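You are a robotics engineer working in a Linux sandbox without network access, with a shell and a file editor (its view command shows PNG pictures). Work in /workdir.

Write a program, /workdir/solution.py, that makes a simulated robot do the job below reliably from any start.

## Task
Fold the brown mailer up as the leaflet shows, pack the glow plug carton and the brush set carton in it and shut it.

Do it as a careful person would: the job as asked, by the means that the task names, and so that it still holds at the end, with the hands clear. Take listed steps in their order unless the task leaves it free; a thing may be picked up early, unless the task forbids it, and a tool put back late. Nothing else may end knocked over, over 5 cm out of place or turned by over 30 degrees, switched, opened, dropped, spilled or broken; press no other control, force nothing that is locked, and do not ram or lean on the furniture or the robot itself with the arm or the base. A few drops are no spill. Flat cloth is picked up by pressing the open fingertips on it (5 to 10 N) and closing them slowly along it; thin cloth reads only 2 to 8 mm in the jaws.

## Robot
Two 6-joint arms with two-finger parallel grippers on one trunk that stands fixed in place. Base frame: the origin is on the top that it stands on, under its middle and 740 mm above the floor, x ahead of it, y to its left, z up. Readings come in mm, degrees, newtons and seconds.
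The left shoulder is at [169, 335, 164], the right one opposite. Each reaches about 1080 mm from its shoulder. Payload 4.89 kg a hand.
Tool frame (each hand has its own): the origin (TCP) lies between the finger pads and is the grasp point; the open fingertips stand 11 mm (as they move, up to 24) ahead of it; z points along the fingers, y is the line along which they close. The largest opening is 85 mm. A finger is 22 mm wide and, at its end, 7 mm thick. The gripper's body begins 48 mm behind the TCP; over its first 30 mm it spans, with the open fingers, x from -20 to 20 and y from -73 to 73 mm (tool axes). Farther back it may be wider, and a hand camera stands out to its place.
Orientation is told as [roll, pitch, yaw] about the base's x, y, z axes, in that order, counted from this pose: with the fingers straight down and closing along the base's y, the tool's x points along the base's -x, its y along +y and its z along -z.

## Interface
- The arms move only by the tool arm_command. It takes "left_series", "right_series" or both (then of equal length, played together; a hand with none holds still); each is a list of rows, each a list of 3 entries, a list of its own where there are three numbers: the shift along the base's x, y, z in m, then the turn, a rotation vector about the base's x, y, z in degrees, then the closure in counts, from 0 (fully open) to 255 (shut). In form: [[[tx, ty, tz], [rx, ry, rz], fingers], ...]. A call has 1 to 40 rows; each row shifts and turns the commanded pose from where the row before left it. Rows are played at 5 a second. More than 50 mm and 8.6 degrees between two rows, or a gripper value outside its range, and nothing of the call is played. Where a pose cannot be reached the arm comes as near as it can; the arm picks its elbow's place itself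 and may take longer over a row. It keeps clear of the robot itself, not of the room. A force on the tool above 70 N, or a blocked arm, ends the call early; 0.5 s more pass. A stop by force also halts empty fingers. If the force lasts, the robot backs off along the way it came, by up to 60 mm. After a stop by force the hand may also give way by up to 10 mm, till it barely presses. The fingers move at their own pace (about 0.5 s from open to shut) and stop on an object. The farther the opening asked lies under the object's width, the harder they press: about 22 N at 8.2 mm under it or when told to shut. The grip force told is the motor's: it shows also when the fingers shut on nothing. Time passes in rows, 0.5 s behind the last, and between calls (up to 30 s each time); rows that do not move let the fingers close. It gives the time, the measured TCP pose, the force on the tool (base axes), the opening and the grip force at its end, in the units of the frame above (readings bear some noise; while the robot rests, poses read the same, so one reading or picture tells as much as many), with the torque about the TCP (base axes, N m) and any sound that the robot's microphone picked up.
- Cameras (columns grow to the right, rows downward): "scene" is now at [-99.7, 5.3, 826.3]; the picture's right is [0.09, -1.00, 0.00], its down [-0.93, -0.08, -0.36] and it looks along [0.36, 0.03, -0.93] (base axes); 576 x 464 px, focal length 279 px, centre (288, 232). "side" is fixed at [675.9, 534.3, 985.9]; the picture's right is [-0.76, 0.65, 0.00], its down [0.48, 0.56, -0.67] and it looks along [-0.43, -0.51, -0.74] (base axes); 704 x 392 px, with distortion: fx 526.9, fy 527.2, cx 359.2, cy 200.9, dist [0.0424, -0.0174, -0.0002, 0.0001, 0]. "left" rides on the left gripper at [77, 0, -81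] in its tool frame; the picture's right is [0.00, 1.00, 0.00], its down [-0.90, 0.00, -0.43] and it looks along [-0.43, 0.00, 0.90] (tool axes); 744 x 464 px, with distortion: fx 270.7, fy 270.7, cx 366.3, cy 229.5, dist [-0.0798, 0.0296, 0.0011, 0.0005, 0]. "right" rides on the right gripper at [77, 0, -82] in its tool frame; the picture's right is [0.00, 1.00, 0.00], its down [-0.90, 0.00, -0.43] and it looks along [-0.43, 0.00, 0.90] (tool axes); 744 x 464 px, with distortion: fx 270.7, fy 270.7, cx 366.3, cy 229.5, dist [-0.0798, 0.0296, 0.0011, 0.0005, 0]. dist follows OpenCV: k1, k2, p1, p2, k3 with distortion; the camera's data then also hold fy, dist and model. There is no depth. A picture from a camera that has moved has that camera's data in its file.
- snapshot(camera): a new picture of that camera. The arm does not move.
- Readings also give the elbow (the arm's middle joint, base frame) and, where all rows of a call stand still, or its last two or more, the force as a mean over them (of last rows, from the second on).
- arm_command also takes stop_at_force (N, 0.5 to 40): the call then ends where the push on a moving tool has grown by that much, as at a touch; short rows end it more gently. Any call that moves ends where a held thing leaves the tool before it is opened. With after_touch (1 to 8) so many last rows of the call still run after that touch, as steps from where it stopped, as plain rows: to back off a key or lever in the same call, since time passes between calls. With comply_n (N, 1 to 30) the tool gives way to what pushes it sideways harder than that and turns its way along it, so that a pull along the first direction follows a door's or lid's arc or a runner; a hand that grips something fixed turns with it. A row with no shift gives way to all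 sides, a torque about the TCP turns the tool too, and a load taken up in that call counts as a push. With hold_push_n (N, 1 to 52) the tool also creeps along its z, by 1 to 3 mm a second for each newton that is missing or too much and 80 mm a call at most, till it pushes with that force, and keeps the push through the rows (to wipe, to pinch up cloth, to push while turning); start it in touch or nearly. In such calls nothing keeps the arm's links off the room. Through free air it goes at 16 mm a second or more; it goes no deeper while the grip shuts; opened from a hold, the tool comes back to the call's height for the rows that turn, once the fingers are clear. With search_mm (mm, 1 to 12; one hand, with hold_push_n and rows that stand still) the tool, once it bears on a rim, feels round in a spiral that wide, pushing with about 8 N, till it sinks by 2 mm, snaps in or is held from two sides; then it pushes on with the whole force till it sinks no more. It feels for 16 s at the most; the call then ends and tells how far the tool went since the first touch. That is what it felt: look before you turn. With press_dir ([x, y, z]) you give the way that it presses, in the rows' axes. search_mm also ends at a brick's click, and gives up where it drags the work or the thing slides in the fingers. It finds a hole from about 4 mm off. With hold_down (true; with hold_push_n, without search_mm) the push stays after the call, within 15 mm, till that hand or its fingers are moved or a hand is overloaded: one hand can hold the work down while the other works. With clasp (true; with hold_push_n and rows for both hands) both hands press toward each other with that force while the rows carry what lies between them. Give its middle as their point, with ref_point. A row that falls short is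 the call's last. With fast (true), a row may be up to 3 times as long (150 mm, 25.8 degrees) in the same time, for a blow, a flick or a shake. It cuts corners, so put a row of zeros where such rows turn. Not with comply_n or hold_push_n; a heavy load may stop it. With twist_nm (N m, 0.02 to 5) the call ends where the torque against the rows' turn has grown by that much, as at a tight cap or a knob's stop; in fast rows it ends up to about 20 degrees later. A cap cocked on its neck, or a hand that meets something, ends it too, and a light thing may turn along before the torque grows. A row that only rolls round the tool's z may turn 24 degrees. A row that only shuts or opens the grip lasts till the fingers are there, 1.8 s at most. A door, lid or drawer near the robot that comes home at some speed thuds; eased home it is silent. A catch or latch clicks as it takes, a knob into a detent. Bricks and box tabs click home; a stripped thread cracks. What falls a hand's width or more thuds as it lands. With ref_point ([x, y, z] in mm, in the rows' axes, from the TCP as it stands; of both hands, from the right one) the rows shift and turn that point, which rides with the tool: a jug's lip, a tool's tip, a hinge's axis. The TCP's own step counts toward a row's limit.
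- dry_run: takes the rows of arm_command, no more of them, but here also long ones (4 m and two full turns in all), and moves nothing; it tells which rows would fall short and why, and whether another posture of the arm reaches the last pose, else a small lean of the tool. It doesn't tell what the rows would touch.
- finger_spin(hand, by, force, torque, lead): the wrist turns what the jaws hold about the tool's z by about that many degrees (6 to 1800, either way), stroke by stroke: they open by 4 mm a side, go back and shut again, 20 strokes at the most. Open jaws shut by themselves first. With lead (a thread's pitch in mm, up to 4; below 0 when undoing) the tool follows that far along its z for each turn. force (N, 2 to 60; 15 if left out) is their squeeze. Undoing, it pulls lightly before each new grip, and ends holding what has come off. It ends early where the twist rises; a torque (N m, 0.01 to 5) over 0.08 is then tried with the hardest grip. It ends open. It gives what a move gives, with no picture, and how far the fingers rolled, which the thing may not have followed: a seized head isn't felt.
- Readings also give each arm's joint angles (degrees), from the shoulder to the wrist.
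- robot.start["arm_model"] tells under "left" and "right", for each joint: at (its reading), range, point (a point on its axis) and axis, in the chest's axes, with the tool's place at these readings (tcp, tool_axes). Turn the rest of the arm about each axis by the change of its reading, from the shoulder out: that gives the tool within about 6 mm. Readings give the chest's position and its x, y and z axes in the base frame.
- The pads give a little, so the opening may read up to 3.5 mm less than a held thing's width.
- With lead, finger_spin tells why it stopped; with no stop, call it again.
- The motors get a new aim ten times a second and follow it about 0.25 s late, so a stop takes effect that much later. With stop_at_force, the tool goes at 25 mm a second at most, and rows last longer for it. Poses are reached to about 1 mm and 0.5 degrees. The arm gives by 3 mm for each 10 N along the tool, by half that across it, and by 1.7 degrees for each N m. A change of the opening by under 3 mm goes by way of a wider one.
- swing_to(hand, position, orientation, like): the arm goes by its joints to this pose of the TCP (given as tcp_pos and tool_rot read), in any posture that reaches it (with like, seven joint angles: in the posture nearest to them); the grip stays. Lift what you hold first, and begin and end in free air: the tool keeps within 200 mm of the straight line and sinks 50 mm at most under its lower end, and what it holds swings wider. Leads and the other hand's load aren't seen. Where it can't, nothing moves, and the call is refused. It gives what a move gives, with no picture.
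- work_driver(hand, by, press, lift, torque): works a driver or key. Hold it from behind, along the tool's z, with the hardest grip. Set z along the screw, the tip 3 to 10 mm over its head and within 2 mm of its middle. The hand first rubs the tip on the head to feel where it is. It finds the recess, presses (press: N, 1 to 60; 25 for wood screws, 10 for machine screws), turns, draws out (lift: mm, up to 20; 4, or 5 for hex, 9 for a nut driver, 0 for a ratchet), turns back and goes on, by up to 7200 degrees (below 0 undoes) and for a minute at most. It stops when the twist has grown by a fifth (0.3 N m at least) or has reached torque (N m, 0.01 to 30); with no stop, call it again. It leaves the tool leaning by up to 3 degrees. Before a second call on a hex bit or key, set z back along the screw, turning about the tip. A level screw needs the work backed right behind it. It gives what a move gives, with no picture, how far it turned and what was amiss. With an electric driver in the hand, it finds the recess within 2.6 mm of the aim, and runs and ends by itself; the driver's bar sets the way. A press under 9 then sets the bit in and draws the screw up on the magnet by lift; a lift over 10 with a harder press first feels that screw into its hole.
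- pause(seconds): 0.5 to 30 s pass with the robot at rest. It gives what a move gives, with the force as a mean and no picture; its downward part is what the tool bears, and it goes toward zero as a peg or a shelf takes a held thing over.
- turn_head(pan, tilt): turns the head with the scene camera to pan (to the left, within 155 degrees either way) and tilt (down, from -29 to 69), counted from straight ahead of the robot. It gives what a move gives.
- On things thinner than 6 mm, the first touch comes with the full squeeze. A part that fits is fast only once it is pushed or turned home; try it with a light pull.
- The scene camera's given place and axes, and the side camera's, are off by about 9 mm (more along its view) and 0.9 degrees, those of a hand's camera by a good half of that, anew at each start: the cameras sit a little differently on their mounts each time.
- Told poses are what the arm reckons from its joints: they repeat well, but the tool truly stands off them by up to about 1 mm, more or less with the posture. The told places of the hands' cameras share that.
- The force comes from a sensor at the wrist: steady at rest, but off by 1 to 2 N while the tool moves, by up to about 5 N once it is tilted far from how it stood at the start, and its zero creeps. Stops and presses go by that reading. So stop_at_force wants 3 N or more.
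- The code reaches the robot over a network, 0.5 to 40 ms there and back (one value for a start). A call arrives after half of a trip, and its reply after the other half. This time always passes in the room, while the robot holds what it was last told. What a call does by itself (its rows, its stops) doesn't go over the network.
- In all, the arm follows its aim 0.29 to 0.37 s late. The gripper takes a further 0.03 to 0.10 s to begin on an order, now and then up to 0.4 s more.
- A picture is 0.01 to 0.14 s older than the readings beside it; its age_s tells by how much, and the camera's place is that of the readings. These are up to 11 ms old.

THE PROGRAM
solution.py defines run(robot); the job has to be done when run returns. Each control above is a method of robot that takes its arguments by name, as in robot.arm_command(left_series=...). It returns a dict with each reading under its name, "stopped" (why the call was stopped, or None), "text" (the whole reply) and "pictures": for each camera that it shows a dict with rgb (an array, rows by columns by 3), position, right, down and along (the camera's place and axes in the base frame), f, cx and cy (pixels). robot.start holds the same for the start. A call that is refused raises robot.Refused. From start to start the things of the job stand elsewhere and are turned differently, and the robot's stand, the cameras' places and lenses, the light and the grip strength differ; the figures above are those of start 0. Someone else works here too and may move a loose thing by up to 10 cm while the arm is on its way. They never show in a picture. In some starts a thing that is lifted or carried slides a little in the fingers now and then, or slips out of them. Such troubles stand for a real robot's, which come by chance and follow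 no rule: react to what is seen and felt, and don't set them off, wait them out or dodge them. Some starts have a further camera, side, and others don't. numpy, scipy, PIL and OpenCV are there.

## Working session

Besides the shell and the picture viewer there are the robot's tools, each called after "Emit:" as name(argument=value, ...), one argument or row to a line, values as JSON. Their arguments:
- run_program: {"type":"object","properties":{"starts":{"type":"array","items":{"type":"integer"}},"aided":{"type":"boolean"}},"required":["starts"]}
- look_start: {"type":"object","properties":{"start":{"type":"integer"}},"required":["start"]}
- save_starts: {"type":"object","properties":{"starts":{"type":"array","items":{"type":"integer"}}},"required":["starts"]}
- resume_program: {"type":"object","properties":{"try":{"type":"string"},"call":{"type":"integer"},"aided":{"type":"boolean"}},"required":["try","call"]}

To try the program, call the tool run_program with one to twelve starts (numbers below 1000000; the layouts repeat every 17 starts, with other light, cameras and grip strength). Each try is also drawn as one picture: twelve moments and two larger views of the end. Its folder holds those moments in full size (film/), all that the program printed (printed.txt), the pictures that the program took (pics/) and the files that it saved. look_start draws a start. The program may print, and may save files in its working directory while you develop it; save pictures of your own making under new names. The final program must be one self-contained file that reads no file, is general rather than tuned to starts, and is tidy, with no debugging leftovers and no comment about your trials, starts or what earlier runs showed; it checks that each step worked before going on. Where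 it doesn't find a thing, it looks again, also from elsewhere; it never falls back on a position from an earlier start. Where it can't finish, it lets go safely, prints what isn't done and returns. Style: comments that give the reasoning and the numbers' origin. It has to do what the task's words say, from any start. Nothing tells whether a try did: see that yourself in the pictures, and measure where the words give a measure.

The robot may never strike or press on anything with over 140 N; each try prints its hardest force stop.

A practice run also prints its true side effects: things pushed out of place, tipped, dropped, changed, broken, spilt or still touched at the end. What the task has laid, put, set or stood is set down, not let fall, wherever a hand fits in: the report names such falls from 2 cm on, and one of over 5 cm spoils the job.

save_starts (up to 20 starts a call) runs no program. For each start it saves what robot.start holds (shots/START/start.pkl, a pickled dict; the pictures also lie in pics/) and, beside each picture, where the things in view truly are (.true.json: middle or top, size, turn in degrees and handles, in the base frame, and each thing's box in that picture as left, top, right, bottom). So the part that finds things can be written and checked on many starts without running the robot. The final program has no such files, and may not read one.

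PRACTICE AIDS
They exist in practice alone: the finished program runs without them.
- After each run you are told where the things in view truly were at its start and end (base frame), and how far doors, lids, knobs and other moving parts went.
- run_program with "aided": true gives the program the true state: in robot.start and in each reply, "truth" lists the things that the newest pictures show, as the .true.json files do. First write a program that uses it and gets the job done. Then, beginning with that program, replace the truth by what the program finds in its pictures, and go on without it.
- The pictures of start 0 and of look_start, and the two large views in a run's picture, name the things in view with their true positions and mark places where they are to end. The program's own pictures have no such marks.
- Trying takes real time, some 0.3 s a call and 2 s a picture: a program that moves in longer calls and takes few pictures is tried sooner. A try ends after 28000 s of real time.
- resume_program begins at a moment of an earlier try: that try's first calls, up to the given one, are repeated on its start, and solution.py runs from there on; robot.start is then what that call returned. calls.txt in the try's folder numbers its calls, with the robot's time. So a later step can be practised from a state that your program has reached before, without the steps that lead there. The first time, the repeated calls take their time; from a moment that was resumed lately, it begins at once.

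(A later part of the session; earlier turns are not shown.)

Emit:
run_program(
  starts=[1,2,3,12],
  aided=true,
)

```text
start 1: the program ran to its end; ended at 829 s after 428 calls; force stops 0; side effects: none; picture: runs/079_start1/film.png
truly, at the start (base frame, mm): brown mailer middle [244.0, 5.0, 2.0], turned 96.0 degrees; glow plug carton middle [192.0, -322.0, 9.0], turned 45.0 degrees; brown mailer inside top [240.0, 5.0, 3.0], turned 96.0 degrees; brush set carton middle [224.0, 393.0, 10.0], turned -39.0 degrees; brown mailer left front ear middle [341.0, -96.0, 2.0], turned to -0.0 degrees (shut 90.0, open 0.0); brown mailer left inner wall middle [266.0, -188.0, 2.0], turned to 0.0 degrees (shut 90.0, open 0.0); brown mailer left wall top middle [262.0, -153.0, 2.0], turned to 0.0 degrees (shut 90.0, open 0.0); brown mailer left outer wall middle [258.0, -117.0, 2.0], turned to -0.0 degrees (shut 90.0, open 0.0); brown mailer front wall middle [329.0, 15.0, 2.0], turned to 0.0 degrees (shut 90.0, open 0.0)
truly, at the end (base frame, mm): brown mailer middle [322.0, -89.0, 2.0], turned -100.0 degrees; glow plug carton middle [321.0, -98.0, 12.0], turned -99.0 degrees; brown mailer inside top [326.0, -90.0, 3.0], turned -100.0 degrees; brush set carton middle [323.0, -92.0, 31.0], turned 81.0 degrees; brown mailer right wall top middle [307.0, -175.0, 67.0], turned to 84.3 degrees (shut 90.0, open 0.0); brown mailer right back ear middle [336.0, -181.0, 32.0], turned to 89.5 degrees (shut 90.0, open 0.0); brown mailer right lid wing middle [309.0, -168.0, 43.0], turned to 89.0 degrees (shut 90.0, open 0.0); brown mailer right outer wall middle [306.0, -179.0, 34.0], turned to 89.6 degrees (shut 90.0, open 0.0); brown mailer right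 inner wall middle [307.0, -172.0, 35.0], turned to 95.0 degrees (shut 90.0, open 0.0); brown mailer lid middle [323.0, -89.0, 67.0], turned to 89.1 degrees (shut 90.0, open 0.0); brown mailer back wall middle [375.0, -98.0, 34.0], turned to 90.4 degrees (shut 90.0, open 0.0); brown mailer tuck flap middle [272.0, -80.0, 38.0], turned to 90.1 degrees (shut 90.0, open 0.0); brown mailer front wall middle [267.0, -79.0, 34.0], turned to 86.8 degrees (shut 90.0, open 0.0); brown mailer left wall top middle [337.0, -3.0, 67.0], turned to 87.7 degrees (shut 90.0, open 0.0); brown mailer left lid wing middle [337.0, -11.0, 43.0], turned to 89.0 degrees (shut 90.0, open 0.0); brown mailer left back ear middle [367.0, -8.0, 32.0], turned to 89.5 degrees (shut 90.0, open 0.0)
truly, parts that move: brown mailer left front ear turns from 90 (shut) to 0 (open) degrees: -0 at the start, -60.4 to 154.3 on the way, 89.5 at the end; brown mailer left inner wall turns from 90 (shut) to 0 (open) degrees: 0 at the start, 0 to 110.3 on the way, 91.6 at the end; brown mailer left wall top turns from 90 (shut) to 0 (open) degrees: 0 at the start, 0 to 99 on the way, 87.7 at the end; brown mailer left outer wall turns from 90 (shut) to 0 (open) degrees: -0 at the start, -0 to 90.3 on the way, 89.6 at the end; brown mailer front wall turns from 90 (shut) to 0 (open) degrees: 0 at the start, 0 to 155.6 on the way, 86.8 at the end; brown mailer right front ear turns from 90 (shut) to 0 (open) degrees: -0 at the start, -60.4 to 151.4 on the way, 89.5 at the end; brown mailer right inner wall turns from 90 (shut) to 0 (open) degrees: 0 at the start, 0 to 110.6 on the way, 95 at the end; brown mailer right wall top turns from 90 (shut) to 0 (open) degrees: 0 at the start, -0.9 to 90.1 on the way,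 84.3 at the end
#186 next_wall done 720s
#231 448s r5 tip[ 32.1 -88.3  25.9] F[-1.2  3.7 32.8] w9.5 oF[ 1.9  2.7 26.4] el150 j7 -15 heard: click, click
#294 580s l5 tip[31.5 87.5 24.1] F[-3.4  8.1 29.1] w9.5 oF[-2.2 -2.6 26.5] el134 j7 33 heard: click, click
#312 next_side done 1229s
#428 shut_lid done 1596s
The mailer is folded, packed and shut.

start 2: the program ran to its end; ended at 906 s after 453 calls; force stops 0; side effects: none; picture: runs/079_start2/film.png
truly, at the start (base frame, mm): brown mailer middle [120.0, -174.0, 2.0], turned -84.0 degrees; glow plug carton middle [137.0, 196.0, 9.0], turned -138.0 degrees; brown mailer inside top [124.0, -174.0, 3.0], turned -84.0 degrees; brush set carton middle [231.0, -367.0, 10.0], turned 88.0 degrees; leaflet middle [510.0, -193.0, 133.0], turned -88.0 degrees; brown mailer tuck flap middle [371.0, -146.0, 2.0], turned to -0.0 degrees (shut 90.0, open 0.0); brown mailer left lid wing middle [279.0, -52.0, 2.0], turned to 0.0 degrees (shut 90.0, open 0.0); brown mailer lid middle [290.0, -155.0, 2.0], turned to -0.0 degrees (shut 90.0, open 0.0); brown mailer left back ear middle [192.0, -54.0, 2.0], turned to 0.0 degrees (shut 90.0, open 0.0); brown mailer back wall middle [206.0, -165.0, 2.0], turned to -0.0 degrees (shut 90.0, open 0.0); brown mailer right lid wing middle [302.0, -258.0, 2.0], turned to 0.0 degrees (shut 90.0, open 0.0); brown mailer right back ear middle [217.0, -275.0, 2.0], turned to 0.0 degrees (shut 90.0, open 0.0); brown mailer left outer wall middle [106.0, -51.0, 2.0], turned to -0.0 degrees (shut 90.0, open 0.0); brown mailer left wall top middle [102.0, -16.0, 2.0], turned to 0.0 degrees (shut 90.0, open 0.0); brown mailer left inner wall middle [98.0, 19.0, 2.0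], turned to 0.0 degrees (shut 90.0, open 0.0); brown mailer right outer wall middle [134.0, -297.0, 2.0], turned to -0.0 degrees (shut 90.0, open 0.0)
truly, at the end (base frame, mm): brown mailer middle [348.0, 54.0, 2.0], turned -130.0 degrees; glow plug carton middle [346.0, 52.0, 12.0], turned -131.0 degrees; brown mailer inside top [351.0, 52.0, 3.0], turned -130.0 degrees; brush set carton middle [352.0, 57.0, 31.0], turned -131.0 degrees; leaflet middle [529.0, -202.0, 133.0], turned -92.0 degrees; brown mailer left wall top middle [404.0, 121.0, 67.0], turned to 88.1 degrees (shut 90.0, open 0.0); brown mailer left front ear middle [380.0, 141.0, 33.0], turned to 89.5 degrees (shut 90.0, open 0.0); brown mailer left lid wing middle [399.0, 115.0, 43.0], turned to 89.0 degrees (shut 90.0, open 0.0); brown mailer left outer wall middle [406.0, 124.0, 34.0], turned to 89.6 degrees (shut 90.0, open 0.0); brown mailer left inner wall middle [401.0, 118.0, 35.0], turned to 91.3 degrees (shut 90.0, open 0.0); brown mailer left back ear middle [427.0, 102.0, 32.0], turned to 89.5 degrees (shut 90.0, open 0.0); brown mailer lid middle [349.0, 53.0, 67.0], turned to 88.7 degrees (shut 90.0, open 0.0); brown mailer tuck flap middle [308.0, 87.0, 39.0], turned to 90.8 degrees (shut 90.0, open 0.0); brown mailer front wall middle [306.0, 89.0, 34.0], turned to 89.1 degrees (shut 90.0, open 0.0); pen pot middle [710.0, 300.0, 49.0], turned -90.0 degrees; brown mailer back wall middle [389.0, 20.0, 34.0], turned to 90.3 degrees (shut 90.0, open 0.0)
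truly, parts that move: brown mailer tuck flap turns from 90 (shut) to 0 (open) degrees: -0 at the start, -12.7 to 110.2 on the way, 90.8 at the end; brown mailer left lid wing turns from 90 (shut) to 0 (open) degrees: 0 at the start, 0 to 152.1 on the way, 89 at the end; brown mailer lid turns from 90 (shut) to 0 (open) degrees: -0 at the start, -54.8 to 88.8 on the way, 88.7 at the end; brown mailer left back ear turns from 90 (shut) to 0 (open) degrees: 0 at the start, -68.8 to 150.4 on the way, 89.5 at the end; brown mailer back wall turns from 90 (shut) to 0 (open) degrees: -0 at the start, -0.1 to 159.6 on the way, 90.3 at the end; brown mailer right lid wing turns from 90 (shut) to 0 (open) degrees: 0 at the start, 0 to 145.6 on the way, 89 at the end; brown mailer right back ear turns from 90 (shut) to 0 (open) degrees: 0 at the start, -68.8 to 146.9 on the way, 89.5 at the end; brown mailer left outer wall turns from 90 (shut) to 0 (open) degrees: -0 at the start, -0 to 90.3 on the way, 89.6 at the end
#220 next_wall done 890s
#254 520s r5 tip[ 31.9 -87.5  24.8] F[-3.3 -5.7 27.8] w9.5 oF[ 2.5 -1.6 20.7] el137 j7 32 heard: click, click
#317 652s l5 tip[31.3 87.5 25.4] F[-1.3  1.  30.8] w9.5 oF[ 1.4 -2.5 24.2] el150 j7 -18 heard: click, click
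#335 next_side done 1362s
#453 shut_lid done 1729s
The mailer is folded, packed and shut.

start 3: the program ran to its end; ended at 1536 s after 910 calls; force stops 4, the hardest at 88 N; side effects: none; picture: runs/079_start3/film.png
truly, at the start (base frame, mm): brown mailer middle [35.0, -178.0, 2.0], turned -97.0 degrees; glow plug carton middle [168.0, 168.0, 9.0], turned 19.0 degrees; brown mailer inside top [39.0, -179.0, 3.0], turned -97.0 degrees; brush set carton middle [247.0, -380.0, 10.0], turned -92.0 degrees; leaflet middle [495.0, -60.0, 133.0], turned -76.0 degrees; pen pot middle [660.0, 250.0, 49.0], turned -90.0 degrees
truly, at the end (base frame, mm): brown mailer middle [223.0, 120.0, 2.0], turned 143.0 degrees; glow plug carton middle [207.0, 144.0, 12.0], turned -37.0 degrees; brown mailer inside top [220.0, 117.0, 3.0], turned 143.0 degrees; brush set carton middle [198.0, 157.0, 31.0], turned -39.0 degrees; brown mailer tuck flap middle [244.0, 148.0, 135.0], turned to 83.7 degrees (shut 90.0, open 0.0); brown mailer left lid wing middle [286.0, 70.0, 94.0], turned to 87.8 degrees (shut 90.0, open 0.0); brown mailer lid middle [210.0, 103.0, 108.0], turned to 35.8 degrees (shut 90.0, open 0.0); brown mailer front wall middle [255.0, 163.0, 34.0], turned to 91.2 degrees (shut 90.0, open 0.0); brown mailer right lid wing middle [157.0, 167.0, 94.0], turned to 87.6 degrees (shut 90.0, open 0.0); leaflet middle [528.0, -51.0, 133.0], turned -85.0 degrees; brown mailer left wall top middle [293.0, 67.0, 66.0], turned to 94.0 degrees (shut 90.0, open 0.0); pen pot middle [660.0, 250.0, 49.0], turned -90.0 degrees; brown mailer left front ear middle [310.0, 91.0, 32.0], turned to 89.5 degrees (shut 90.0, open 0.0); brown mailer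 right wall top middle [153.0, 173.0, 67.0], turned to 87.6 degrees (shut 90.0, open 0.0); brown mailer right front ear middle [171.0, 196.0, 32.0], turned to 89.5 degrees (shut 90.0, open 0.0); brown mailer left inner wall middle [290.0, 70.0, 34.0], turned to 85.4 degrees (shut 90.0, open 0.0)
truly, parts that move: brown mailer tuck flap turns from 90 (shut) to 0 (open) degrees: -0 at the start, -12.8 to 145.4 on the way, 83.7 at the end; brown mailer right lid wing turns from 90 (shut) to 0 (open) degrees: 0 at the start, 0 to 147.8 on the way, 87.6 at the end; brown mailer lid turns from 90 (shut) to 0 (open) degrees: -0 at the start, -56.5 to 61.1 on the way, 35.8 at the end; brown mailer left lid wing turns from 90 (shut) to 0 (open) degrees: 0 at the start, -3.6 to 150.3 on the way, 87.8 at the end; brown mailer left back ear turns from 90 (shut) to 0 (open) degrees: 0 at the start, -70.4 to 153.4 on the way, 89.5 at the end; brown mailer back wall turns from 90 (shut) to 0 (open) degrees: -0 at the start, -0 to 160.1 on the way, 91.2 at the end; brown mailer left wall top turns from 90 (shut) to 0 (open) degrees: 0 at the start, -0.8 to 99.2 on the way, 94 at the end; brown mailer left inner wall turns from 90 (shut) to 0 (open) degrees: 0 at the start, 0 to 110.2 on the way, 85.4 at the end
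ress of base, trunk or arm so far: 33 N
#880 1464s r5 tip[ 3.7 98.1 81.4] F[ 0.1 -0.4  0.2] w0.0 oF[-0.5  0.6  2.6] el113 j7 -106 hardest press of base, trunk or arm so far: 33 N
#881 1466s r5 tip[ 3.6 94.3 66.8] F[ 2.3 -1.1  5.7] w0.0 oF[-0.3  0.5  2.3] el114 j7 -106 hardest press of base, trunk or arm so far: 33 N
#882 1467s r5 tip[ 3.5 94.5 66.6] F[ 1.  -2.9 10.6] w0.0 oF[-0.3  0.6  2.6] el114 j7 -106 hardest press of base, trunk or arm so far: 33 N
#883 1469s r5 tip[ 3.5 94.3 66.5] F[ 2.6 -0.1 15.6] w0.0 oF[-0.4  0.8  2.8] el114 j7 -106 hardest press of base, trunk or arm so far: 33 N
#884 1471s r5 tip[ 3.5 94.5 66.4] F[ 1.3 -1.5 17.7] w0.0 oF[-0.1  0.5  2.6] el114 j7 -106 hardest press of base, trunk or arm so far: 33 N
#885 1472s r4 tip[ 3.5 94.4 66.4] F[ 0.9 -0.6 22.6] w0.0 oF[-0.2  0.6  2.6] el114 j7 -106 hardest press of base, trunk or arm so far: 33 N
#887 1476s l16 tip[-38.9  -0.6 168. ] F[-0.2  0.8  1.1] w50.4 oF[ 0.9 -0.  22.2] el133 j7 -5 hardest press of base, trunk or arm so far: 33 N
#888 1481s l21 tip[-26.2   1.1  79.2] F[14.7 -0.7 18.4] w78.1 oF[-3.1 -3.4 21.1] el143 j7 -1 hardest press of base, trunk or arm so far: 33 N
#891 1491s r1 tip[ 2.6 94.3 66. ] F[-2.9 -0.7 19. ] w0.0 oF[-0.8 -0.1  1.1] el115 j7 -106 hardest press of base, trunk or arm so far: 33 N
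#892 1492s l1 tip[-29.4   0.1 106.7] F[-0.1 -0.3  1.3] w50.9 oF[-3.8 -0.9 19. ] el139 j7 -2 hardest press of base, trunk or arm so far: 33 N
#894 1496s l18 tip[-259.9   43.   319.3] F[-0.5  0.9  2.3] w0.0 oF[-2.7  0.  19.1] el99 j7 24 hardest press of base, trunk or arm so far: 33 N
#895 1497s r3 tip[  3.6 120.2 161.7] F[ 0.1 -0.8 -0.5] w0.0 oF[-0.1  0.8  2.6] el107 j7 -109 hardest press of base, trunk or arm so far: 33 N
#897 1504s r31 tip[244.7 383.  320.1] F[-0.6 -2.3 -1.4] w0.0 oF[-0.4  0.9  2.5] el99 j7 24 hardest press of base, trunk or arm so far: 33 N
#902 1520s l22 tip[  3.7  61.1 286.3] F[-1.1  0.4  0.3] w0.0 oF[-0.5 -2.3 -1. ] el109 j7 -51 hardest press of base, trunk or arm so far: 33 N
#905 1525s l22 tip[-255.    31.2  320.8] F[-0.3  0.7  1.9] w0.0 oF[ 0.2 -1.1 -1.5] el99 j7 24 hardest press of base, trunk or arm so far: 33 N
#907 1530s r22 tip[ 83.2 120.2 285.4] F[ 1.1 -0.9  1.5] w0.0 oF[-0.3  0.6  2.9] el103 j7 -45 hardest press of base, trunk or arm so far: 33 N
#910 1536s r22 tip[231.6 399.1 320. ] F[-0.1 -1.9 -1.4] w0.0 oF[-0.   0.7  2.8] el98 j7 24 hardest press of base, trunk or arm so far: 33 N
Stopped because too many attempts failed. Not done: shutting the lid.

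start 12: the program ran to its end; ended at 341 s after 963 calls; force stops 0; side effects: none; picture: runs/079_start12/film.png
truly, at the start (base frame, mm): brown mailer middle [168.0, 50.0, 2.0], turned -101.0 degrees; glow plug carton middle [295.0, 311.0, 9.0], turned -126.0 degrees; brown mailer inside top [172.0, 50.0, 3.0], turned -101.0 degrees; brush set carton middle [22.0, -226.0, 10.0], turned -38.0 degrees; leaflet middle [571.0, 148.0, 133.0], turned -87.0 degrees; pen pot middle [710.0, 500.0, 49.0], turned -90.0 degrees; brown mailer tuck flap middle [416.0, 2.0, 2.0], turned to -0.0 degrees (shut 90.0, open 0.0); brown mailer lid middle [337.0, 18.0, 2.0], turned to -0.0 degrees (shut 90.0, open 0.0); brown mailer right lid wing middle [317.0, -84.0, 2.0], turned to 0.0 degrees (shut 90.0, open 0.0); brown mailer left lid wing middle [356.0, 119.0, 2.0], turned to 0.0 degrees (shut 90.0, open 0.0); brown mailer left inner wall middle [206.0, 241.0, 2.0], turned to 0.0 degrees (shut 90.0, open 0.0); notebook middle [660.0, -320.0, 7.0], turned -102.0 degrees
truly, at the end (base frame, mm): brown mailer middle [239.0, 68.0, 2.0], turned -20.0 degrees; glow plug carton middle [359.0, -509.0, 9.0], turned 140.0 degrees; brown mailer inside top [240.0, 72.0, 3.0], turned -20.0 degrees; brush set carton middle [361.0, 510.0, 10.0], turned -140.0 degrees; brown mailer front wall middle [211.0, -6.0, 23.0], turned to 40.7 degrees (shut 90.0, open 0.0); brown mailer left front ear middle [107.0, 34.0, 22.0], turned to 0.0 degrees (shut 90.0, open 0.0); brown mailer right front ear middle [316.0, -44.0, 22.0], turned to 0.1 degrees (shut 90.0, open 0.0); brown mailer left outer wall middle [123.0, 111.0, 2.0], turned to -0.0 degrees (shut 90.0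, open 0.0); brown mailer left wall top middle [89.0, 124.0, 2.0], turned to 0.1 degrees (shut 90.0, open 0.0); brown mailer right outer wall middle [354.0, 25.0, 2.0], turned to 0.0 degrees (shut 90.0, open 0.0); brown mailer left inner wall middle [56.0, 136.0, 2.0], turned to 0.0 degrees (shut 90.0, open 0.0); brown mailer right wall top middle [388.0, 12.0, 2.0], turned to 0.0 degrees (shut 90.0, open 0.0); brown mailer back wall middle [269.0, 149.0, 2.0], turned to 0.0 degrees (shut 90.0, open 0.0); brown mailer left back ear middle [164.0, 186.0, 2.0], turned to 0.0 degrees (shut 90.0, open 0.0); brown mailer right inner wall middle [421.0, 0.0, 2.0], turned to -0.0 degrees (shut 90.0, open 0.0); brown mailer right back ear middle [373.0, 109.0, 2.0], turned to 0.1 degrees (shut 90.0, open 0.0)
truly, parts that move: brown mailer tuck flap turns from 90 (shut) to 0 (open) degrees: -0 at the start, -0 to 62.9 on the way, 32.2 at the end; brown mailer lid turns from 90 (shut) to 0 (open) degrees: -0 at the start, -0.2 to 5.1 on the way, 0.4 at the end; brown mailer right lid wing turns from 90 (shut) to 0 (open) degrees: 0 at the start, 0 to 0.1 on the way, 0.1 at the end; brown mailer left lid wing turns from 90 (shut) to 0 (open) degrees: 0 at the start, 0 to 0.1 on the way, 0.1 at the end; brown mailer left inner wall turns from 90 (shut) to 0 (open) degrees: 0 at the start, 0 to 0 on the way, 0 at the end; brown mailer left back ear turns from 90 (shut) to 0 (open) degrees: 0 at the start, 0 to 0 on the way, 0 at the end; brown mailer left wall top turns from 90 (shut) to 0 (open) degrees: 0 at the start, 0 to 0.1 on the way, 0.1 at the end; brown mailer left outer wall turns from 90 (shut) to 0 (open) degrees: -0 at the start, -0.1 to -0 on the way, -0 at the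 end
he arm would meet the other arm;
Trying again: the left arm finds no way to where it should go
#306 269s l6 tip[-159.2   25.2  178.5] F[ 1.1  0.9 -0.4] w66.0 oF[1.3 0.4 0.3] el90 j7 -125 left hand out of reach, approached as far as the arm can: row 2 (row 2: the arm would meet the other arm; sh
Trying again: the left arm finds no way to where it should go
#385 276s l6 tip[-161.    25.2  181.8] F[0.8 0.7 0. ] w78.0 oF[1.3 0.6 0.1] el90 j7 -125 left hand out of reach, approached as far as the arm can: row 2 (row 2: the arm would meet the other arm; short
Trying again: the left arm finds no way to where it should go
#464 283s l6 tip[-162.3   25.2  184.3] F[1.1 0.7 0. ] w85.2 oF[1.4 0.3 0.3] el90 j7 -125 left hand out of reach, approached as far as the arm can: row 2 (row 2: the arm would meet the other arm; short
Trying again: the left arm finds no way to where it should go
#543 290s l6 tip[-162.3   25.2  184.3] F[0.8 0.7 0.2] w85.2 oF[1.5 0.5 0.4] el90 j7 -125 left hand out of reach, approached as far as the arm can: row 2 (row 2: the arm would meet the other arm; short
Trying again: the left arm finds no way to where it should go
#622 296s l6 tip[-162.3   25.2  184.3] F[0.9 1.2 0.2] w85.2 oF[1.4 0.6 0.3] el90 j7 -125 left hand out of reach, approached as far as the arm can: row 2 (row 2: the arm would meet the other arm; short
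Trying again: the left arm finds no way to where it should go
#701 308s l6 tip[-162.3   25.2  184.3] F[0.5 0.6 0.3] w85.2 oF[1.6 0.7 0.4] el90 j7 -125 left hand out of reach, approached as far as the arm can: row 2 (row 2: the arm would meet the other arm; short
Trying again: the right arm finds no way to where it should go
#765 319s l6 tip[-162.3   25.2  184.3] F[0.9 0.3 0.6] w85.2 oF[0.7 0.9 0.2] el90 j7 -125 left hand out of reach, approached as far as the arm can: row 2 (row 2: the arm would meet the other arm; short
Trying again: the left arm finds no way to where it should go
#839 332s l6 tip[-162.3   25.2  184.3] F[0.6 0.3 0. ] w85.2 oF[ 1.6  0.9 -0.5] el90 j7 -125 left hand out of reach, approached as far as the arm can: row 2 (row 2: the arm would meet the other arm; sh
#903 338s l6 tip[-162.3   25.2  184.3] F[ 0.5  0.8 -0.3] w85.2 oF[1.3 0.6 0.2] el90 j7 -125 left hand out of reach, approached as far as the arm can: row 2 (row 2: the arm would meet the other arm; sh
Stopped because too many attempts failed. Not done: raising the front and back walls, folding the sides, opening the lid, packing the cartons, shutting the lid.
```

```bash
cd /workdir; python3 - <<'E'
import collections
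for r in ('079_start1','079_start2','079_start3','079_start12'):
    L=[l.split() for l in open(f'runs/{r}/calls.txt') if l[0].isdigit()]
    t=0; acc=collections.Counter(); n=collections.Counter()
    for l in L:
        acc[l[3]]+=float(l[1])-t; n[l[3]]+=1; t=float(l[1])
    print(r,{k:(n[k],round(v)) for k,v in acc.items()})
E
grep -n "done\|Trying\|slide \|push \|nudge" runs/079_start1/log.txt | cut -c1-150; echo; grep -v "hardest press\|dry_run" runs/079_start3/printed.txt | cut -c1-200 | head -40
```

```text
079_start1 {'turn_head': (1, 1), 'snapshot': (96, 3), 'arm_command': (246, 693), 'dry_run': (71, 51), 'pause': (14, 80)}
079_start2 {'turn_head': (1, 1), 'snapshot': (102, 6), 'arm_command': (259, 753), 'dry_run': (77, 65), 'pause': (14, 80)}
079_start3 {'turn_head': (1, 1), 'snapshot': (180, 11), 'arm_command': (424, 1234), 'dry_run': (290, 202), 'pause': (15, 87)}
079_start12 {'turn_head': (1, 1), 'snapshot': (57, 3), 'arm_command': (88, 242), 'dry_run': (815, 90), 'pause': (2, 5)}
70:#59 next_parking done 179s
132:slide Way(margin=np.float64(25.0), hand='left', s=1, option=(26,)) [[243.0, 3.0, -173.0], [198.0, -54.0, 70.0]]
213:#186 next_wall done 720s
214:slide Way(margin=np.float64(10.799283373280801), hand='left', s=1, option=(-58,)) [[199.0, -67.0, 74.0], [252.0, 0.0, 50.0]]
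284:slide Way(margin=np.float64(25.0), hand='left', s=1, option=(26,)) [[250.0, 0.0, 51.0], [324.0, -90.0, -10.0]]
354:#312 next_side done 1229s
383:#337 open_lid done 1326s
438:#381 next_packing done 1415s
492:#428 shut_lid done 1596s

#176 377s l3 tip[215.5  -5.6 132.7] F[ 2.6 -1.9  4.4] w0.0 oF[1.3 1.6 8.1] el144 j7 -28 stopped in row 3 (left hand): the force on the tool passed its limit at 70 N (the readings are from after the st
Trying again: the left arm was stopped: stopped in row 3 (left hand): the force on the tool passed its limit at 70 N (the readings are from after the stop); the commanded pose is now the measured one
#214 next_wall done 911s
Trying again: the left arm finds no way to where it should go
#263 568s r5 tip[ 33.1 -86.6  22.6] F[-1.4 -2.4 24.7] w9.6 oF[ 1.7 -1.3 21.6] el138 j7 12 heard: click, click
Trying again: the left arm finds no way to where it should go
#351 769s l5 tip[32.7 86.4 24.1] F[ 0.9  5.2 26.5] w9.6 oF[ 1.5 -3.1 24. ] el138 j7 28 heard: click, click
#369 next_side done 1583s
Trying again: the glow plug carton slipped out of the fingers
#466 942s l6 tip[ 228.2 -161.6   31.1] F[0.3 0.2 0.3] w48.0 oF[-2.  -0.2 -1.4] el55 j7 -24 left hand out of reach, approached as far as the arm can: row 2 (row 2: the arm would meet the other arm; sho
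Trying again: the left arm finds no way to where it should go
#553 969s l6 tip[ 230.4 -162.5   31.3] F[0.3 0.2 0.2] w48.0 oF[-1.7 -0.6 -0.4] el55 j7 -24 left hand out of reach, approached as far as the arm can: row 2 (row 2: the arm would meet the other arm; sho
Trying again: the left arm finds no way to where it should go
Trying again: the left arm was stopped: stopped in row 24 (left hand): the force on the tool passed its limit at 88 N (the readings are from after the stop); the commanded pose is now the measured one
Trying again: the mailer has been moved
Trying again: the right arm was stopped: stopped in row 21 (right hand): the force on the tool passed its limit at 71 N (the readings are from after the stop); the commanded pose is now the measured o
Trying again: the left arm finds no way to where it should go
Trying again: the right arm was stopped: stopped in row 40 (right hand): the force on the tool passed its limit at 73 N (the readings are from after the stop); the commanded pose is now the measured o
Stopped because too many attempts failed. Not done: shutting the lid.
```

```bash
cd /workdir; grep -v "dry_run\| scene \| left \| right \|saved" runs/079_start12/log.txt | sed -n '1,400p' | grep -n "" | sed -n '/_needs/p;/Trying/p;/slide/p;/ look /p' | cut -c1-200 | head -30; grep -n "Trying" runs/079_start12/log.txt | head -2
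```

```text
10:#19 look  at[169.  50. -11.] err[1.3 0.5] 0.1
22:#37 look  at[169.  50. -11.] err[1.  0.5] 0.1
36:#59 look  at[169.  50. -11.] err[1.1 0.5] 0.1
38:tuck_edge_needs Way(margin=np.float64(20.5), hand='left', s=-1, option=(42, 0)) [169.1  50.3 -10.9]
58:#87 look tuck=33 at[169.  50. -11.] err[0.4 0.8] 0.1
59:slide Way(margin=np.float64(25.0), hand='left', s=-1, option=(40,)) [[169.0, 50.0, -11.0], [144.0, 54.0, 10.0], [216.0, 54.0, 50.0], [234.0, 72.0, 60.0]]
66:#98 look tuck=36/32 at[223.  55.  59.] err[ 0.4 -0.5] 0.4
67:front_edge_needs Way(margin=np.float64(22.412444819316647), hand='right', s=1, option=(-28, 180)) [222.7  55.1  59.4]
87:#126 look front=42/0 tuck=35 at[222.  55.  59.] err[-0.1 -1. ] 0.3
88:slide Way(margin=np.float64(25.0), hand='left', s=-1, option=(-26,)) [[222.0, 55.0, 59.0], [234.0, 54.0, 70.0]]
95:#211 look front=41 tuck=34 at[240.  68.  70.] err[ 0.2 -0.5] -0.5
96:front_needs Way(margin=np.float64(12.5), hand='right', s=-1, option=(0, 90)) [239.6  68.   69.5]
97:#290 look front=41 tuck=34 at[239.  68.  70.] err[ 0.2 -0.4] -0.5
98:front_needs Way(margin=np.float64(12.5), hand='right', s=-1, option=(0, 180)) [239.5  68.1  69.5]
99:#369 look front=41 tuck=34 at[240.  68.  70.] err[ 0.4 -0.4] -0.5
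100:front_needs Way(margin=np.float64(12.5), hand='right', s=-1, option=(180, 90)) [239.5  68.2  69.5]
101:#448 look front=41 tuck=34 at[240.  68.  70.] err[ 0.3 -0.5] -0.5
102:front_needs Way(margin=np.float64(12.5), hand='right', s=-1, option=(180, 180)) [239.5  68.2  69.5]
103:#527 look front=41 tuck=34 at[240.  68.  70.] err[ 0.4 -0.4] -0.5
104:front_needs Way(margin=np.float64(10.636682581831963), hand='right', s=1, option=(0, 180)) [239.5  68.2  69.5]
105:#606 look front=41 tuck=34 at[240.  68.  70.] err[ 0.4 -0.4] -0.5
106:front_needs Way(margin=np.float64(10.58590209629557), hand='right', s=1, option=(180, 180)) [239.5  68.2  69.5]
107:#685 look front=41 tuck=34 at[240.  68.  70.] err[ 0.3 -0.5] -0.5
108:slide Way(margin=np.float64(12.5), hand='left', s=1, option=(26,)) [[240.0, 68.0, 70.0], [234.0, 72.0, 120.0], [324.0, 0.0, 160.0], [342.0, -18.0, 170.0], [342.0, -90.0, -180.0]]
109:#764 look front=41 tuck=34 at[240.  68.  70.] err[ 0.4 -0.4] -0.5
110:slide Way(margin=np.float64(12.5), hand='right', s=1, option=(26,)) [[240.0, 68.0, 70.0], [234.0, 72.0, 120.0], [324.0, 0.0, 160.0], [342.0, -18.0, 170.0], [342.0, -90.0, -180.0]]
111:#828 look front=41 tuck=34 at[240.  68.  70.] err[ 0.4 -0.4] -0.5
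112:slide Way(margin=np.float64(12.5), hand='left', s=-1, option=(26,)) [[240.0, 68.0, 70.0], [234.0, 72.0, 120.0], [324.0, 0.0, 160.0], [342.0, -54.0, 160.0], [342.0, -90.0, -180.0]]
113:#902 look front=41 tuck=34 at[240.  68.  70.] err[ 0.4 -0.4] -0.5
169:Trying again: the left arm finds no way to where it should go
252:Trying again: the left arm finds no way to where it should go
```

```bash
cd /workdir; sed -n '150,185p' runs/079_start12/log.txt | cut -c1-260; sed -n '185,215p' runs/079_start12/log.txt | grep -v dry_run | cut -c1-260
```

```text
#129 248s l9 tip[-65.3  24.   27.1] F[-0.8  1.1 10.5] w8.0 oF[0.8 1.  0.1] el117 j7 -137 
#130 249s l3 tip[-63.3   0.9  31. ] F[-1.3  3.1  6.9] w4.0 oF[1.1 0.8 0.4] el112 j7 -130 
#131 250s l1 tip[-63.6   0.7  30.8] F[-0.8  2.9  8.3] w4.0 oF[1.  0.8 0. ] el112 j7 -130 
#132 253s l5 tip[-95.9  -5.5  90. ] F[0.6 0.7 0.2] w30.0 oF[1.1 0.9 0. ] el104 j7 -128 
#133 dry_run uld fall short: row 2, 3 (row 2: the arm would meet the other arm; short by 19.0 mm and 0.0 degrees; another posture of the arm reaches the last pose)
#134 dry_run uld fall short: row 2, 3 (row 2: the arm would meet the other arm; short by 55.0 mm and 0.0 degrees; another posture of the arm reaches the last pose)
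#135 dry_run uld fall short: row 2, 3 (row 2: the arm would meet the other arm; short by 39.0 mm and 0.0 degrees; another posture of the arm reaches the last pose)
#136 dry_run uld fall short: row 2, 3 (row 2: the arm would meet the other arm; short by 19.0 mm and 0.0 degrees; another posture of the arm reaches the last pose)
#137 dry_run , 10, 11, 12, 13, 14, 15 (row 2: the arm would meet the other arm; short by 55.0 mm and 0.0 degrees; another posture of the arm reaches the last pose)
#138 dry_run , 10, 11, 12, 13, 14, 15 (row 2: the arm would meet the other arm; short by 39.0 mm and 0.0 degrees; another posture of the arm reaches the last pose)
#139 dry_run  would fall short: row 2 (row 2: the arm would meet the other arm; short by 19.0 mm and 0.0 degrees; another posture of the arm reaches the last pose)
#140 dry_run uld fall short: row 2, 3 (row 2: the arm would meet the other arm; short by 55.0 mm and 0.0 degrees; another posture of the arm reaches the last pose)
#141 dry_run uld fall short: row 2, 3 (row 2: the arm would meet the other arm; short by 39.0 mm and 0.0 degrees; another posture of the arm reaches the last pose)
#142 dry_run  fall short: row 2, 3, 4 (row 2: the arm would meet the other arm; short by 19.0 mm and 0.0 degrees; another posture of the arm reaches the last pose)
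#143 dry_run , 10, 11, 12, 13, 14, 15 (row 2: the arm would meet the other arm; short by 55.0 mm and 0.0 degrees; another posture of the arm reaches the last pose)
#144 dry_run , 10, 11, 12, 13, 14, 15 (row 2: the arm would meet the other arm; short by 39.0 mm and 0.0 degrees; another posture of the arm reaches the last pose)
#145 dry_run uld fall short: row 2, 3 (row 2: the arm would meet the other arm; short by 19.0 mm and 0.0 degrees; another posture of the arm reaches the last pose)
#146 dry_run ll short: row 2, 3, 4, 5 (row 2: the arm would meet the other arm; short by 55.0 mm and 0.0 degrees; another posture of the arm reaches the last pose)
#147 dry_run , 10, 11, 12, 13, 14, 15 (row 2: the arm would meet the other arm; short by 39.0 mm and 0.0 degrees; another posture of the arm reaches the last pose)
Trying again: the left arm finds no way to where it should go
#148 255s l6 tip[-137.2  -13.4  170.2] F[ 0.3  0.2 -0.7] w42.0 oF[1.3 0.6 0.2] el91 j7 -125 
#149 dry_run ll short: row 1, 2, 3, 4 (row 1: the arm would meet the other arm; short by 55.0 mm and 0.0 degrees; another posture of the arm reaches the last pose)
#150 dry_run short: row 1, 2, 3, 4, 5 (row 1: the arm would meet the other arm; short by 65.0 mm and 0.0 degrees; another posture of the arm reaches the last pose)
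#151 dry_run w 1, 2, 3, 4, 5, 6, 7, 8 (row 1: the arm would meet the other arm; short by 76.0 mm and 0.0 degrees; another posture of the arm reaches the last pose)
#152 dry_run rt: row 1, 2, 3, 4, 5, 6 (row 1: the arm would meet the other arm; short by 55.0 mm and 0.0 degrees; another posture of the arm reaches the last pose)
#153 dry_run , 2, 3, 4, 5, 6, 7, 8, 9 (row 1: the arm would meet the other arm; short by 65.0 mm and 0.0 degrees; another posture of the arm reaches the last pose)
#154 dry_run  fall short: row 1, 2, 3 (row 1: the arm would meet the other arm; short by 55.0 mm and 0.0 degrees; another posture of the arm reaches the last pose)
#155 dry_run  fall short: row 1, 2, 3 (row 1: the arm would meet the other arm; short by 65.0 mm and 0.0 degrees; another posture of the arm reaches the last pose)
#156 dry_run rt: row 1, 2, 3, 4, 5, 6 (row 1: the arm would meet the other arm; short by 76.0 mm and 0.0 degrees; another posture of the arm reaches the last pose)
#157 dry_run ll short: row 1, 2, 3, 4 (row 1: the arm would meet the other arm; short by 55.0 mm and 0.0 degrees; another posture of the arm reaches the last pose)
#158 dry_run w 1, 2, 3, 4, 5, 6, 7, 8 (row 1: the arm would meet the other arm; short by 65.0 mm and 0.0 degrees; another posture of the arm reaches the last pose)
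#159 dry_run 8, 9, 10, 11, 12, 13, 14 (row 1: the arm would meet the other arm; short by 76.0 mm and 0.0 degrees; another posture of the arm reaches the last pose)
#160 dry_run , 2, 3, 4, 5, 6, 7, 8, 9 (row 1: the arm would meet the other arm; short by 65.0 mm and 0.0 degrees; another posture of the arm reaches the last pose)
#161 dry_run  row 1, 2, 3, 4, 5, 6, 7 (row 1: the arm would meet the other arm; short by 55.0 mm and 0.0 degrees; another posture of the arm reaches the last pose)
#162 dry_run 8, 9, 10, 11, 12, 13, 14 (row 1: the arm would meet the other arm; short by 76.0 mm and 0.0 degrees; another posture of the arm reaches the last pose)
#163 dry_run 8, 9, 10, 11, 12, 13, 14 (row 1: the arm would meet the other arm; short by 76.0 mm and 0.0 degrees; another posture of the arm reaches the last pose)
```

```bash
cd /workdir; grep -v "dry_run\| scene \| left [a-z-+]*=\| right [a-z-+]*=\|saved" runs/079_start3/log.txt | sed 's/ hardest press of base.*//' | awk '/#16[89] /,/#190 /' | cut -c1-200; echo ....; grep -v " scene \| left [a-z-+]*=\| right [a-z-+]*=\|saved" runs/079_start3/log.txt | awk '/#214 next_wall/,/#250 /' | cut -c1-220
```

```text
....grep: Invalid range end
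grep: Invalid range end
```

```bash
cd /workdir; cat > dev/lg.py <<'E'
"""lg.py RUN START FROM TO [width]: the log between two call numbers, without dry runs that pass and plain pictures"""
import sys,re
run,start,a,b=sys.argv[1:5]; w=int(sys.argv[5]) if len(sys.argv)>5 else 170; n=0; last=''; rep=0
for l in open(f'/workdir/runs/{run}_start{start}/log.txt'):
    l=re.sub(r' (\| )?hardest press of base.*','',l.rstrip()); l=l.replace('np.float64','').replace('the force on the tool ','')
    m=re.match(r'#(\d+) (\S+)',l)
    if m: n=int(m[1])
    if not int(a)<=n<=int(b): continue
    if m and m[2]=='dry_run':
        if l.endswith('ok'): continue
        why=re.search(r'\((row.*?);',l); why=why[1] if why else l[-60:]
        if last=='dry': rep+=1; continue
        print(f'#{n} dry: {why}'); last='dry'; continue
    if m and (m[2] in ('saved','left','right') or (m[2]=='scene' and len(sys.argv)<7)): continue
    if rep: print(f'   (+{rep} dry runs)'); rep=0
    last=''; print(l[:w])
E
python3 dev/lg.py 079 3 165 190; echo ...; python3 dev/lg.py 079 3 212 250
```

```text
#165 353s r6 tip[ -0.5 207.1   2.5] F[ 1.9  3.  29.8] w77.1 oF[-0.3  0.1  2.5] el142 j7 -26
#166 354s r4 tip[ -0.5 207.    2.6] F[ 2.   0.5 31.6] w78.1 oF[-0.4  0.2  2.4] el142 j7 -26
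#168 361s l28 tip[280.8   2.9  79.4] F[-1.1 -0.1 -0.6] w46.1 oF[ 2.5  0.8 31.6] el144 j7 19
#169 363s l9 tip[236.8   3.7  24.5] F[ 7.  -1.4  8.6] w2.9 oF[ 2.   0.5 31.1] el153 j7 9
#170 367s l17 tip[-25.2   1.  181.7] F[1.4 1.3 1.6] w3.2 oF[ 2.2 -1.  31. ] el123 j7 -71
#171 pause {'seconds': 3}
#172 373s l6 tip[127.8   2.3 181.2] F[-1.1 -0.5  0.1] w3.2 oF[ 2.1 -0.4 30.8] el136 j7 -47
#173 375s l5 tip[127.2   1.8 251.6] F[-0.4 -0.2 -0.1] w30.1 oF[ 2.2 -0.3 30.7] el126 j7 -47
#175 376s l4 tip[214.5  -6.7 237.8] F[-0.3  0.1  0.9] w0.0 oF[ 1.9  0.5 30.6] el129 j7 -29
#176 377s l3 tip[215.5  -5.6 132.7] F[ 2.6 -1.9  4.4] w0.0 oF[1.3 1.6 8.1] el144 j7 -28 stopped in row 3 (left hand): passed its limit at 70 N (the readings are from afte
#177 379s r1 tip[ -0.8 206.6   2.2] F[ 1.6  2.3 35. ] w78.1 oF[ 2.3 -1.3  4.1] el142 j7 -26
Trying again: the left arm was stopped: stopped in row 3 (left hand): passed its limit at 70 N (the readings are from after the stop); the commanded pose is now the measu
#178 381s l6 tip[215.2  -6.  221.8] F[ 0.  -0.1 -0.2] w0.0 oF[ 1.8  2.  35.6] el131 j7 -29
#179 384s r6 tip[ -0.1 209.   82.6] F[ 0.8 -0.1 -0.4] w85.1 oF[-0.1  0.3  0.2] el137 j7 -27
#181 390s r25 tip[-278.3  404.7  320.7] F[ 0.7 -0.8 -1.8] w0.0 oF[ 0.2 -0.2  0.2] el99 j7 24
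#183 394s r12 tip[-231.9  840.7  356.5] F[ 0.5 -0.2  0.4] w0.0 oF[ 0.2 -0.3  0.1] el101 j7 -1
#185 398s r12 tip[-279.5  403.6  320. ] F[ 1.  -0.9 -1.3] w0.0 oF[-0.1  0.1  0.1] el99 j7 24
#188 look front=93 back=53 tuck=9 fe+=-36 fe-=-37 at[205. 145. 169.] err[0.5 1.2] -0.3
back_needs Way(margin=(12.799913778939256), hand='left', s=-1, option=(-175, 90)) [205.3 144.9 168.7]
#190 406s r24 tip[  2.1 206.2  97.7] F[0.5 0.4 0.6] w71.5 oF[-0.4  0.   0.3] el148 j7 -32
...
#214 look front=80 back=96 tuck=23 fe+=-34 be+=-34/-70 fe-=-36 be-=-32/-35 at[211. 143. 167.] err[0.7 0.8] -0.2
#214 next_wall done 911s
slide Way(margin=(25.0), hand='left', s=1, option=(58,)) [[211.0, 143.0, 167.0], [126.0, 180.0, 90.0], [108.0, 162.0, 70.0], [108.0, 126.0, 50.0]]
#216 479s l12 tip[-68.5  59.5  88.9] F[-0.1 -0.2  0.9] w38.1 oF[ 1.4 -1.1 -1.4] el125 j7 114
#217 483s l9 tip[-57.2  59.2  25.1] F[-0.2  0.5  1.9] w2.9 oF[ 2.3 -1.  -1.1] el131 j7 114
#218 487s l20 tip[174.8  66.2  25.6] F[-0.3 -0.5 -0.6] w2.9 oF[ 2.  -0.9 -1.7] el144 j7 38
#219 488s l1 tip[174.9  65.9  24.9] F[-0.3 -0.6 -0.2] w2.9 oF[ 2.1 -0.5 -1.4] el144 j7 38
#220 490s l5 tip[181.   77.2  94.2] F[-0.3 -0.2 -0.6] w30.1 oF[ 1.4 -0.8 -1.8] el136 j7 40
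Trying again: the left arm finds no way to where it should go
#221 492s l6 tip[188.2  91.1 184.2] F[-0.3 -0.2 -0.2] w41.9 oF[ 2.1 -0.4 -1.6] el125 j7 42
#222 dry: row 6: the arm can't take that pose from this posture
#224 497s r12 tip[-253.7  830.9  355.8] F[ 0.7 -0.8  0.6] w0.0 oF[-0.4 -0.1 -0.5] el101 j7 -2
#226 500s r12 tip[-285.2  394.5  320.6] F[ 1.2 -0.1 -1.6] w0.0 oF[-0.4 -0.2 -0.5] el99 j7 24
#229 look front=80 back=90 tuck=24 fe+=-36 be+=-35 fe-=-33 be-=-35 at[109. 126.  50.] err[0.4 0.1] -0.1
side_needs Way(margin=(20.912258254066316), hand='right', s=-1, option=()) [109.1 126.4  49.9]
#231 505s l7 tip[-89.9  50.  130.5] F[-0.2 -0.6  0.3] w32.0 oF[ 0.5  2.5 -1.3] el136 j7 34
#234 508s l7 tip[-53.4  50.    8.5] F[ 0.2 -0.1  0.5] w32.0 oF[ 0.4  2.2 -2.1] el151 j7 28
#235 509s l1 tip[-53.5  50.1   7.8] F[ 0.3 -0.2  0.7] w2.9 oF[ 0.4  1.8 -1.9] el151 j7 28
#236 511s l4 tip[-53.6  49.9   7.6] F[ 3.9  6.3 28.7] w2.9 oF[ 0.6  1.7 -2. ] el151 j7 28
#238 516s r20 tip[ 102.8 -156.9   68.8] F[ 0.8  2.2 -1.4] w0.0 oF[ 3.1  5.7 27.9] el111 j7 -33
#239 517s r2 tip[103.1 -99.9  28.9] F[ 1.3  2.  -2.3] w0.0 oF[ 3.2  4.9 27.5] el114 j7 -24
#240 521s r18 tip[ 25.1 -57.2  27.3] F[-1.4  0.3 -0.8] w0.0 oF[ 3.1  4.8 28.7] el139 j7 -2
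#241 pause {'seconds': 6}
#243 530s r7 tip[   0.3 -157.2   76.4] F[ 0.   2.1 -1.3] w0.0 oF[ 2.4  3.8 27.7] el142 j7 -24
#245 533s r12 tip[-110.4 -132.8   89.9] F[-1.   0.4  0. ] w0.0 oF[ 1.6  3.2 26.1] el146 j7 -12
#246 534s r2 tip[-100.8 -103.2   27.7] F[-0.4  0.7 -0.2] w0.0 oF[ 1.9  3.5 26.2] el149 j7 -5
#247 538s r17 tip[-22.  -58.5  27.4] F[ 0.6 -0.1 -0.5] w0.0 oF[ 2.   3.8 27. ] el136 j7 3
#248 pause {'seconds': 6}
#250 546s r7 tip[ -28.8 -140.    90.1] F[-0.1  1.4 -0.4] w0.0 oF[ 1.2  2.  23.4] el136 j7 -10
```

```bash
cd /workdir; python3 dev/lg.py 079 3 392 475 150
```

```text
#394 look front=90 back=88 lid=-30 tuck=63 fe+=80/90 be+=80/90 w+=87 o+=89 t+=88 i+=90 fe-=81/90 be-=82/89 w-=88 o-=88 t-=66/87 i-=91 at[ 144. -121.  
#394 open_lid done 1680s
grasp glow plug carton [ 360. -510.  320.] right [410. 320. 335.] (180, 0) 25.0
#396 862s r10 tip[ 393.3 -209.9   58.6] F[ 0.  -0.9  1.1] w75.5 oF[0.1 0.3 3. ] el146 j7 -2
hover [ 360. -510.  320.] [ 398.9 -479.6  -38.5]
grasp glow plug carton [ 398.9 -479.6  321.5] right [410. 320. 335.] (180, 0) 25.0
#400 864s r6 tip[ 409.6 -161.7   58.4] F[-0.7 -1.4  1.2] w75.5 oF[0.6 0.4 2.9] el143 j7 6
hover [ 398.9 -479.6  321.5] [ 434.5 -451.5  -39.4]
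grasp glow plug carton [ 434.5 -451.5  320.6] right [410. 320. 335.] (180, 0) 25.0
#404 866s r5 tip[ 424.9 -120.1   57.8] F[-0.4 -1.1  0.9] w75.5 oF[0.5 0.3 3. ] el138 j7 14
hover [ 434.5 -451.5  320.6] [ 433.6 -450.6  -40.1]
#407 867s r1 tip[ 423.7 -119.6   42.9] F[-0.8 -0.6  1.3] w75.5 oF[0.6 0.7 2.8] el140 j7 14
#408 869s r6 tip[ 423.6 -119.8   12.8] F[-0.9 -1.5  0.8] w75.5 oF[0.4 0.4 3. ] el142 j7 14
#409 870s r1 tip[ 423.6 -119.8    6.9] F[-1.5 -1.   0.7] w52.0 oF[0.4 0.4 2.7] el142 j7 14
#410 871s r1 tip[ 423.8 -119.7   36.7] F[-0.6 -2.  -0.3] w48.8 oF[0.5 0.3 2.8] el140 j7 14
#412 872s r21 tip[ 423.9 -119.8   73.6] F[-0.6 -0.7  0. ] w0.0 oF[0.2 0.4 2.5] el136 j7 14 stopped in row 3 (right hand): the held thing left the tool
#413 877s r21 tip[-44.9  -0.3  91.6] F[-1.7 -1.3  0.4] w0.0 oF[0.3 0.3 2.8] el141 j7 0
#416 881s r6 tip[ 0.5  0.1 46.7] F[-0.9 -1.6  1.5] w0.0 oF[0.6 0.3 2.6] el147 j7 -9
#417 883s r9 tip[0.1 0.  4.2] F[-0.3 -0.9  1. ] w0.0 oF[0.3 0.5 2.8] el151 j7 -9
Trying again: the glow plug carton slipped out of the fingers
#418 885s r6 tip[ 0.4 -0.4 94.4] F[-1.5 -1.9  0.1] w0.0 oF[0.4 0.5 2.7] el142 j7 -9
#420 890s r21 tip[316.5 -15.  320.4] F[-1.2 -0.2 -1.4] w0.0 oF[-0.1  0.4  2.6] el99 j7 24
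#423 look front=90 back=88 lid=-30 tuck=63 fe+=80/90 be+=79/90 w+=87 o+=89 t+=88 i+=90 fe-=81/90 be-=82/89 w-=88 o-=89 t-=59/87 i-=93 at[ 145. -121.  
grasp glow plug carton [ 433.6 -451.8  -40.1] right [410. 320. 335.] (180, 0) 25.0
#425 896s r10 tip[ 422.1 -120.5   58. ] F[-1.6 -1.3  0.5] w75.5 oF[0.9 0.7 2.4] el138 j7 14
hover [ 433.6 -451.8  -40.1] [ 432.6 -449.9  -39.4]
#428 897s r1 tip[ 420.3 -119.3   43.2] F[-1.3 -0.9  0.9] w75.5 oF[0.4 0.5 2.5] el140 j7 14
#429 899s r6 tip[ 420.6 -119.3   13.4] F[-0.5 -1.4  1.1] w75.5 oF[0.7 0.7 2.6] el142 j7 14
#430 901s r1 tip[ 420.4 -119.3    7.4] F[-0.8 -1.2  5. ] w52.0 oF[0.3 0.4 2.5] el142 j7 14
#431 902s r1 tip[ 419.9 -119.4   36.6] F[-1.3 -1.7 -1.1] w52.0 oF[0.6 0.4 2.5] el140 j7 14
#433 907s r21 tip[-42.8  -1.   97.7] F[-1.  -0.8 -0.3] w52.0 oF[0.2 0.4 2.5] el140 j7 -0
#436 910s r6 tip[ 2.3 -0.7 52.1] F[-0.8 -0.6 -0.8] w52.0 oF[0.4 0.6 2.6] el147 j7 -9
#437 912s r9 tip[ 2.8  0.5 21.8] F[-1.  -1.2 -1.1] w52.0 oF[0.6 0.4 2.6] el150 j7 -9 stopped in row 9 (right hand): changed by as much as was asked; t
#438 914s r1 tip[ 2.8  0.5 23.5] F[-0.7 -1.1  0.6] w59.5 oF[0.5 0.5 2.8] el150 j7 -9
#439 915s r4 tip[ 0.8 -1.5 98.5] F[-0.2 -1.7  0.2] w59.5 oF[0.2 0.5 2.6] el142 j7 -9
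in box 0.8027972027972028
#442 920s r21 tip[313.7 -14.5 320.8] F[-2.1 -0.9 -1.4] w0.0 oF[0.6 0.6 2.6] el99 j7 24
#445 look front=90 back=86 lid=-30 tuck=65 fe+=80/90 be+=79/90 w+=88 o+=89 t+=88 i+=90 fe-=81/90 be-=81/89 w-=89 o-=89 t-=56/87 i-=95 at[ 146. -122.  
grasp brush set carton [ 249.2 -381.   -91.4] left [ 430. -420.  380.] (180, 0) 21.5
#447 926s r10 tip[401.8 -95.  356.4] F[-1.7 -1.1 -0.2] w0.0 oF[0.8 0.6 3.1] el101 j7 -1
#449 931s l23 tip[ 228.4 -160.9   57.3] F[0.1 0.7 1.2] w71.5 oF[-1.4 -1.5  0.1] el54 j7 -24
hover [ 249.2 -381.   -91.4] [ 248.6 -380.8  -91.6]
#452 932s l1 tip[ 227.8 -161.3   41.8] F[0.6 0.6 1.3] w71.5 oF[-1.4 -1.4  0.1] el55 j7 -24
#453 934s l6 tip[ 227.9 -161.3   11.4] F[0.6 0.2 0.9] w71.5 oF[-1.5 -1.3  0.8] el57 j7 -24
#454 936s l1 tip[ 227.9 -161.3    6. ] F[0.5 0.2 0.9] w48.0 oF[-1.4 -1.5  0.8] el57 j7 -24
#455 937s l1 tip[ 227.4 -161.    36.2] F[-0.1  0.4 -0.2] w48.0 oF[-1.  -1.5  0.9] el55 j7 -24
#457 940s r10 tip[315.  -14.4 319.8] F[-2.1 -0.6 -1.2] w0.0 oF[ 0.3 -0.1 -0.3] el99 j7 24
#458 dry: row 2: the arm would meet the other arm
   (+5 dry runs)
#465 941s l3 tip[ 228.2 -161.7   36.3] F[ 0.1  0.2 -0.3] w48.0 oF[-1.9 -0.3 -1.3] el55 j7 -24
#466 942s l6 tip[ 228.2 -161.6   31.1] F[0.3 0.2 0.3] w48.0 oF[-2.  -0.2 -1.4] el55 j7 -24 left hand out of reach, approached as far as the arm can: r
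#467 944s l1 tip[ 228.2 -161.6   36.8] F[0.4 0.1 1.1] w72.0 oF[-2.1 -0.3 -1.2] el55 j7 -24
#468 945s l2 tip[ 228.  -161.8  105.8] F[0.2 0.4 0. ] w72.0 oF[-1.8 -0.5 -1.1] el51 j7 -24
Trying again: the left arm finds no way to where it should go
#469 947s l6 tip[ 228.2 -161.8  199.6] F[0.5 0.3 0. ] w84.0 oF[-1.1 -0.3 -0.8] el40 j7 -24
#470 dry: row 1: the arm would meet the other arm
```

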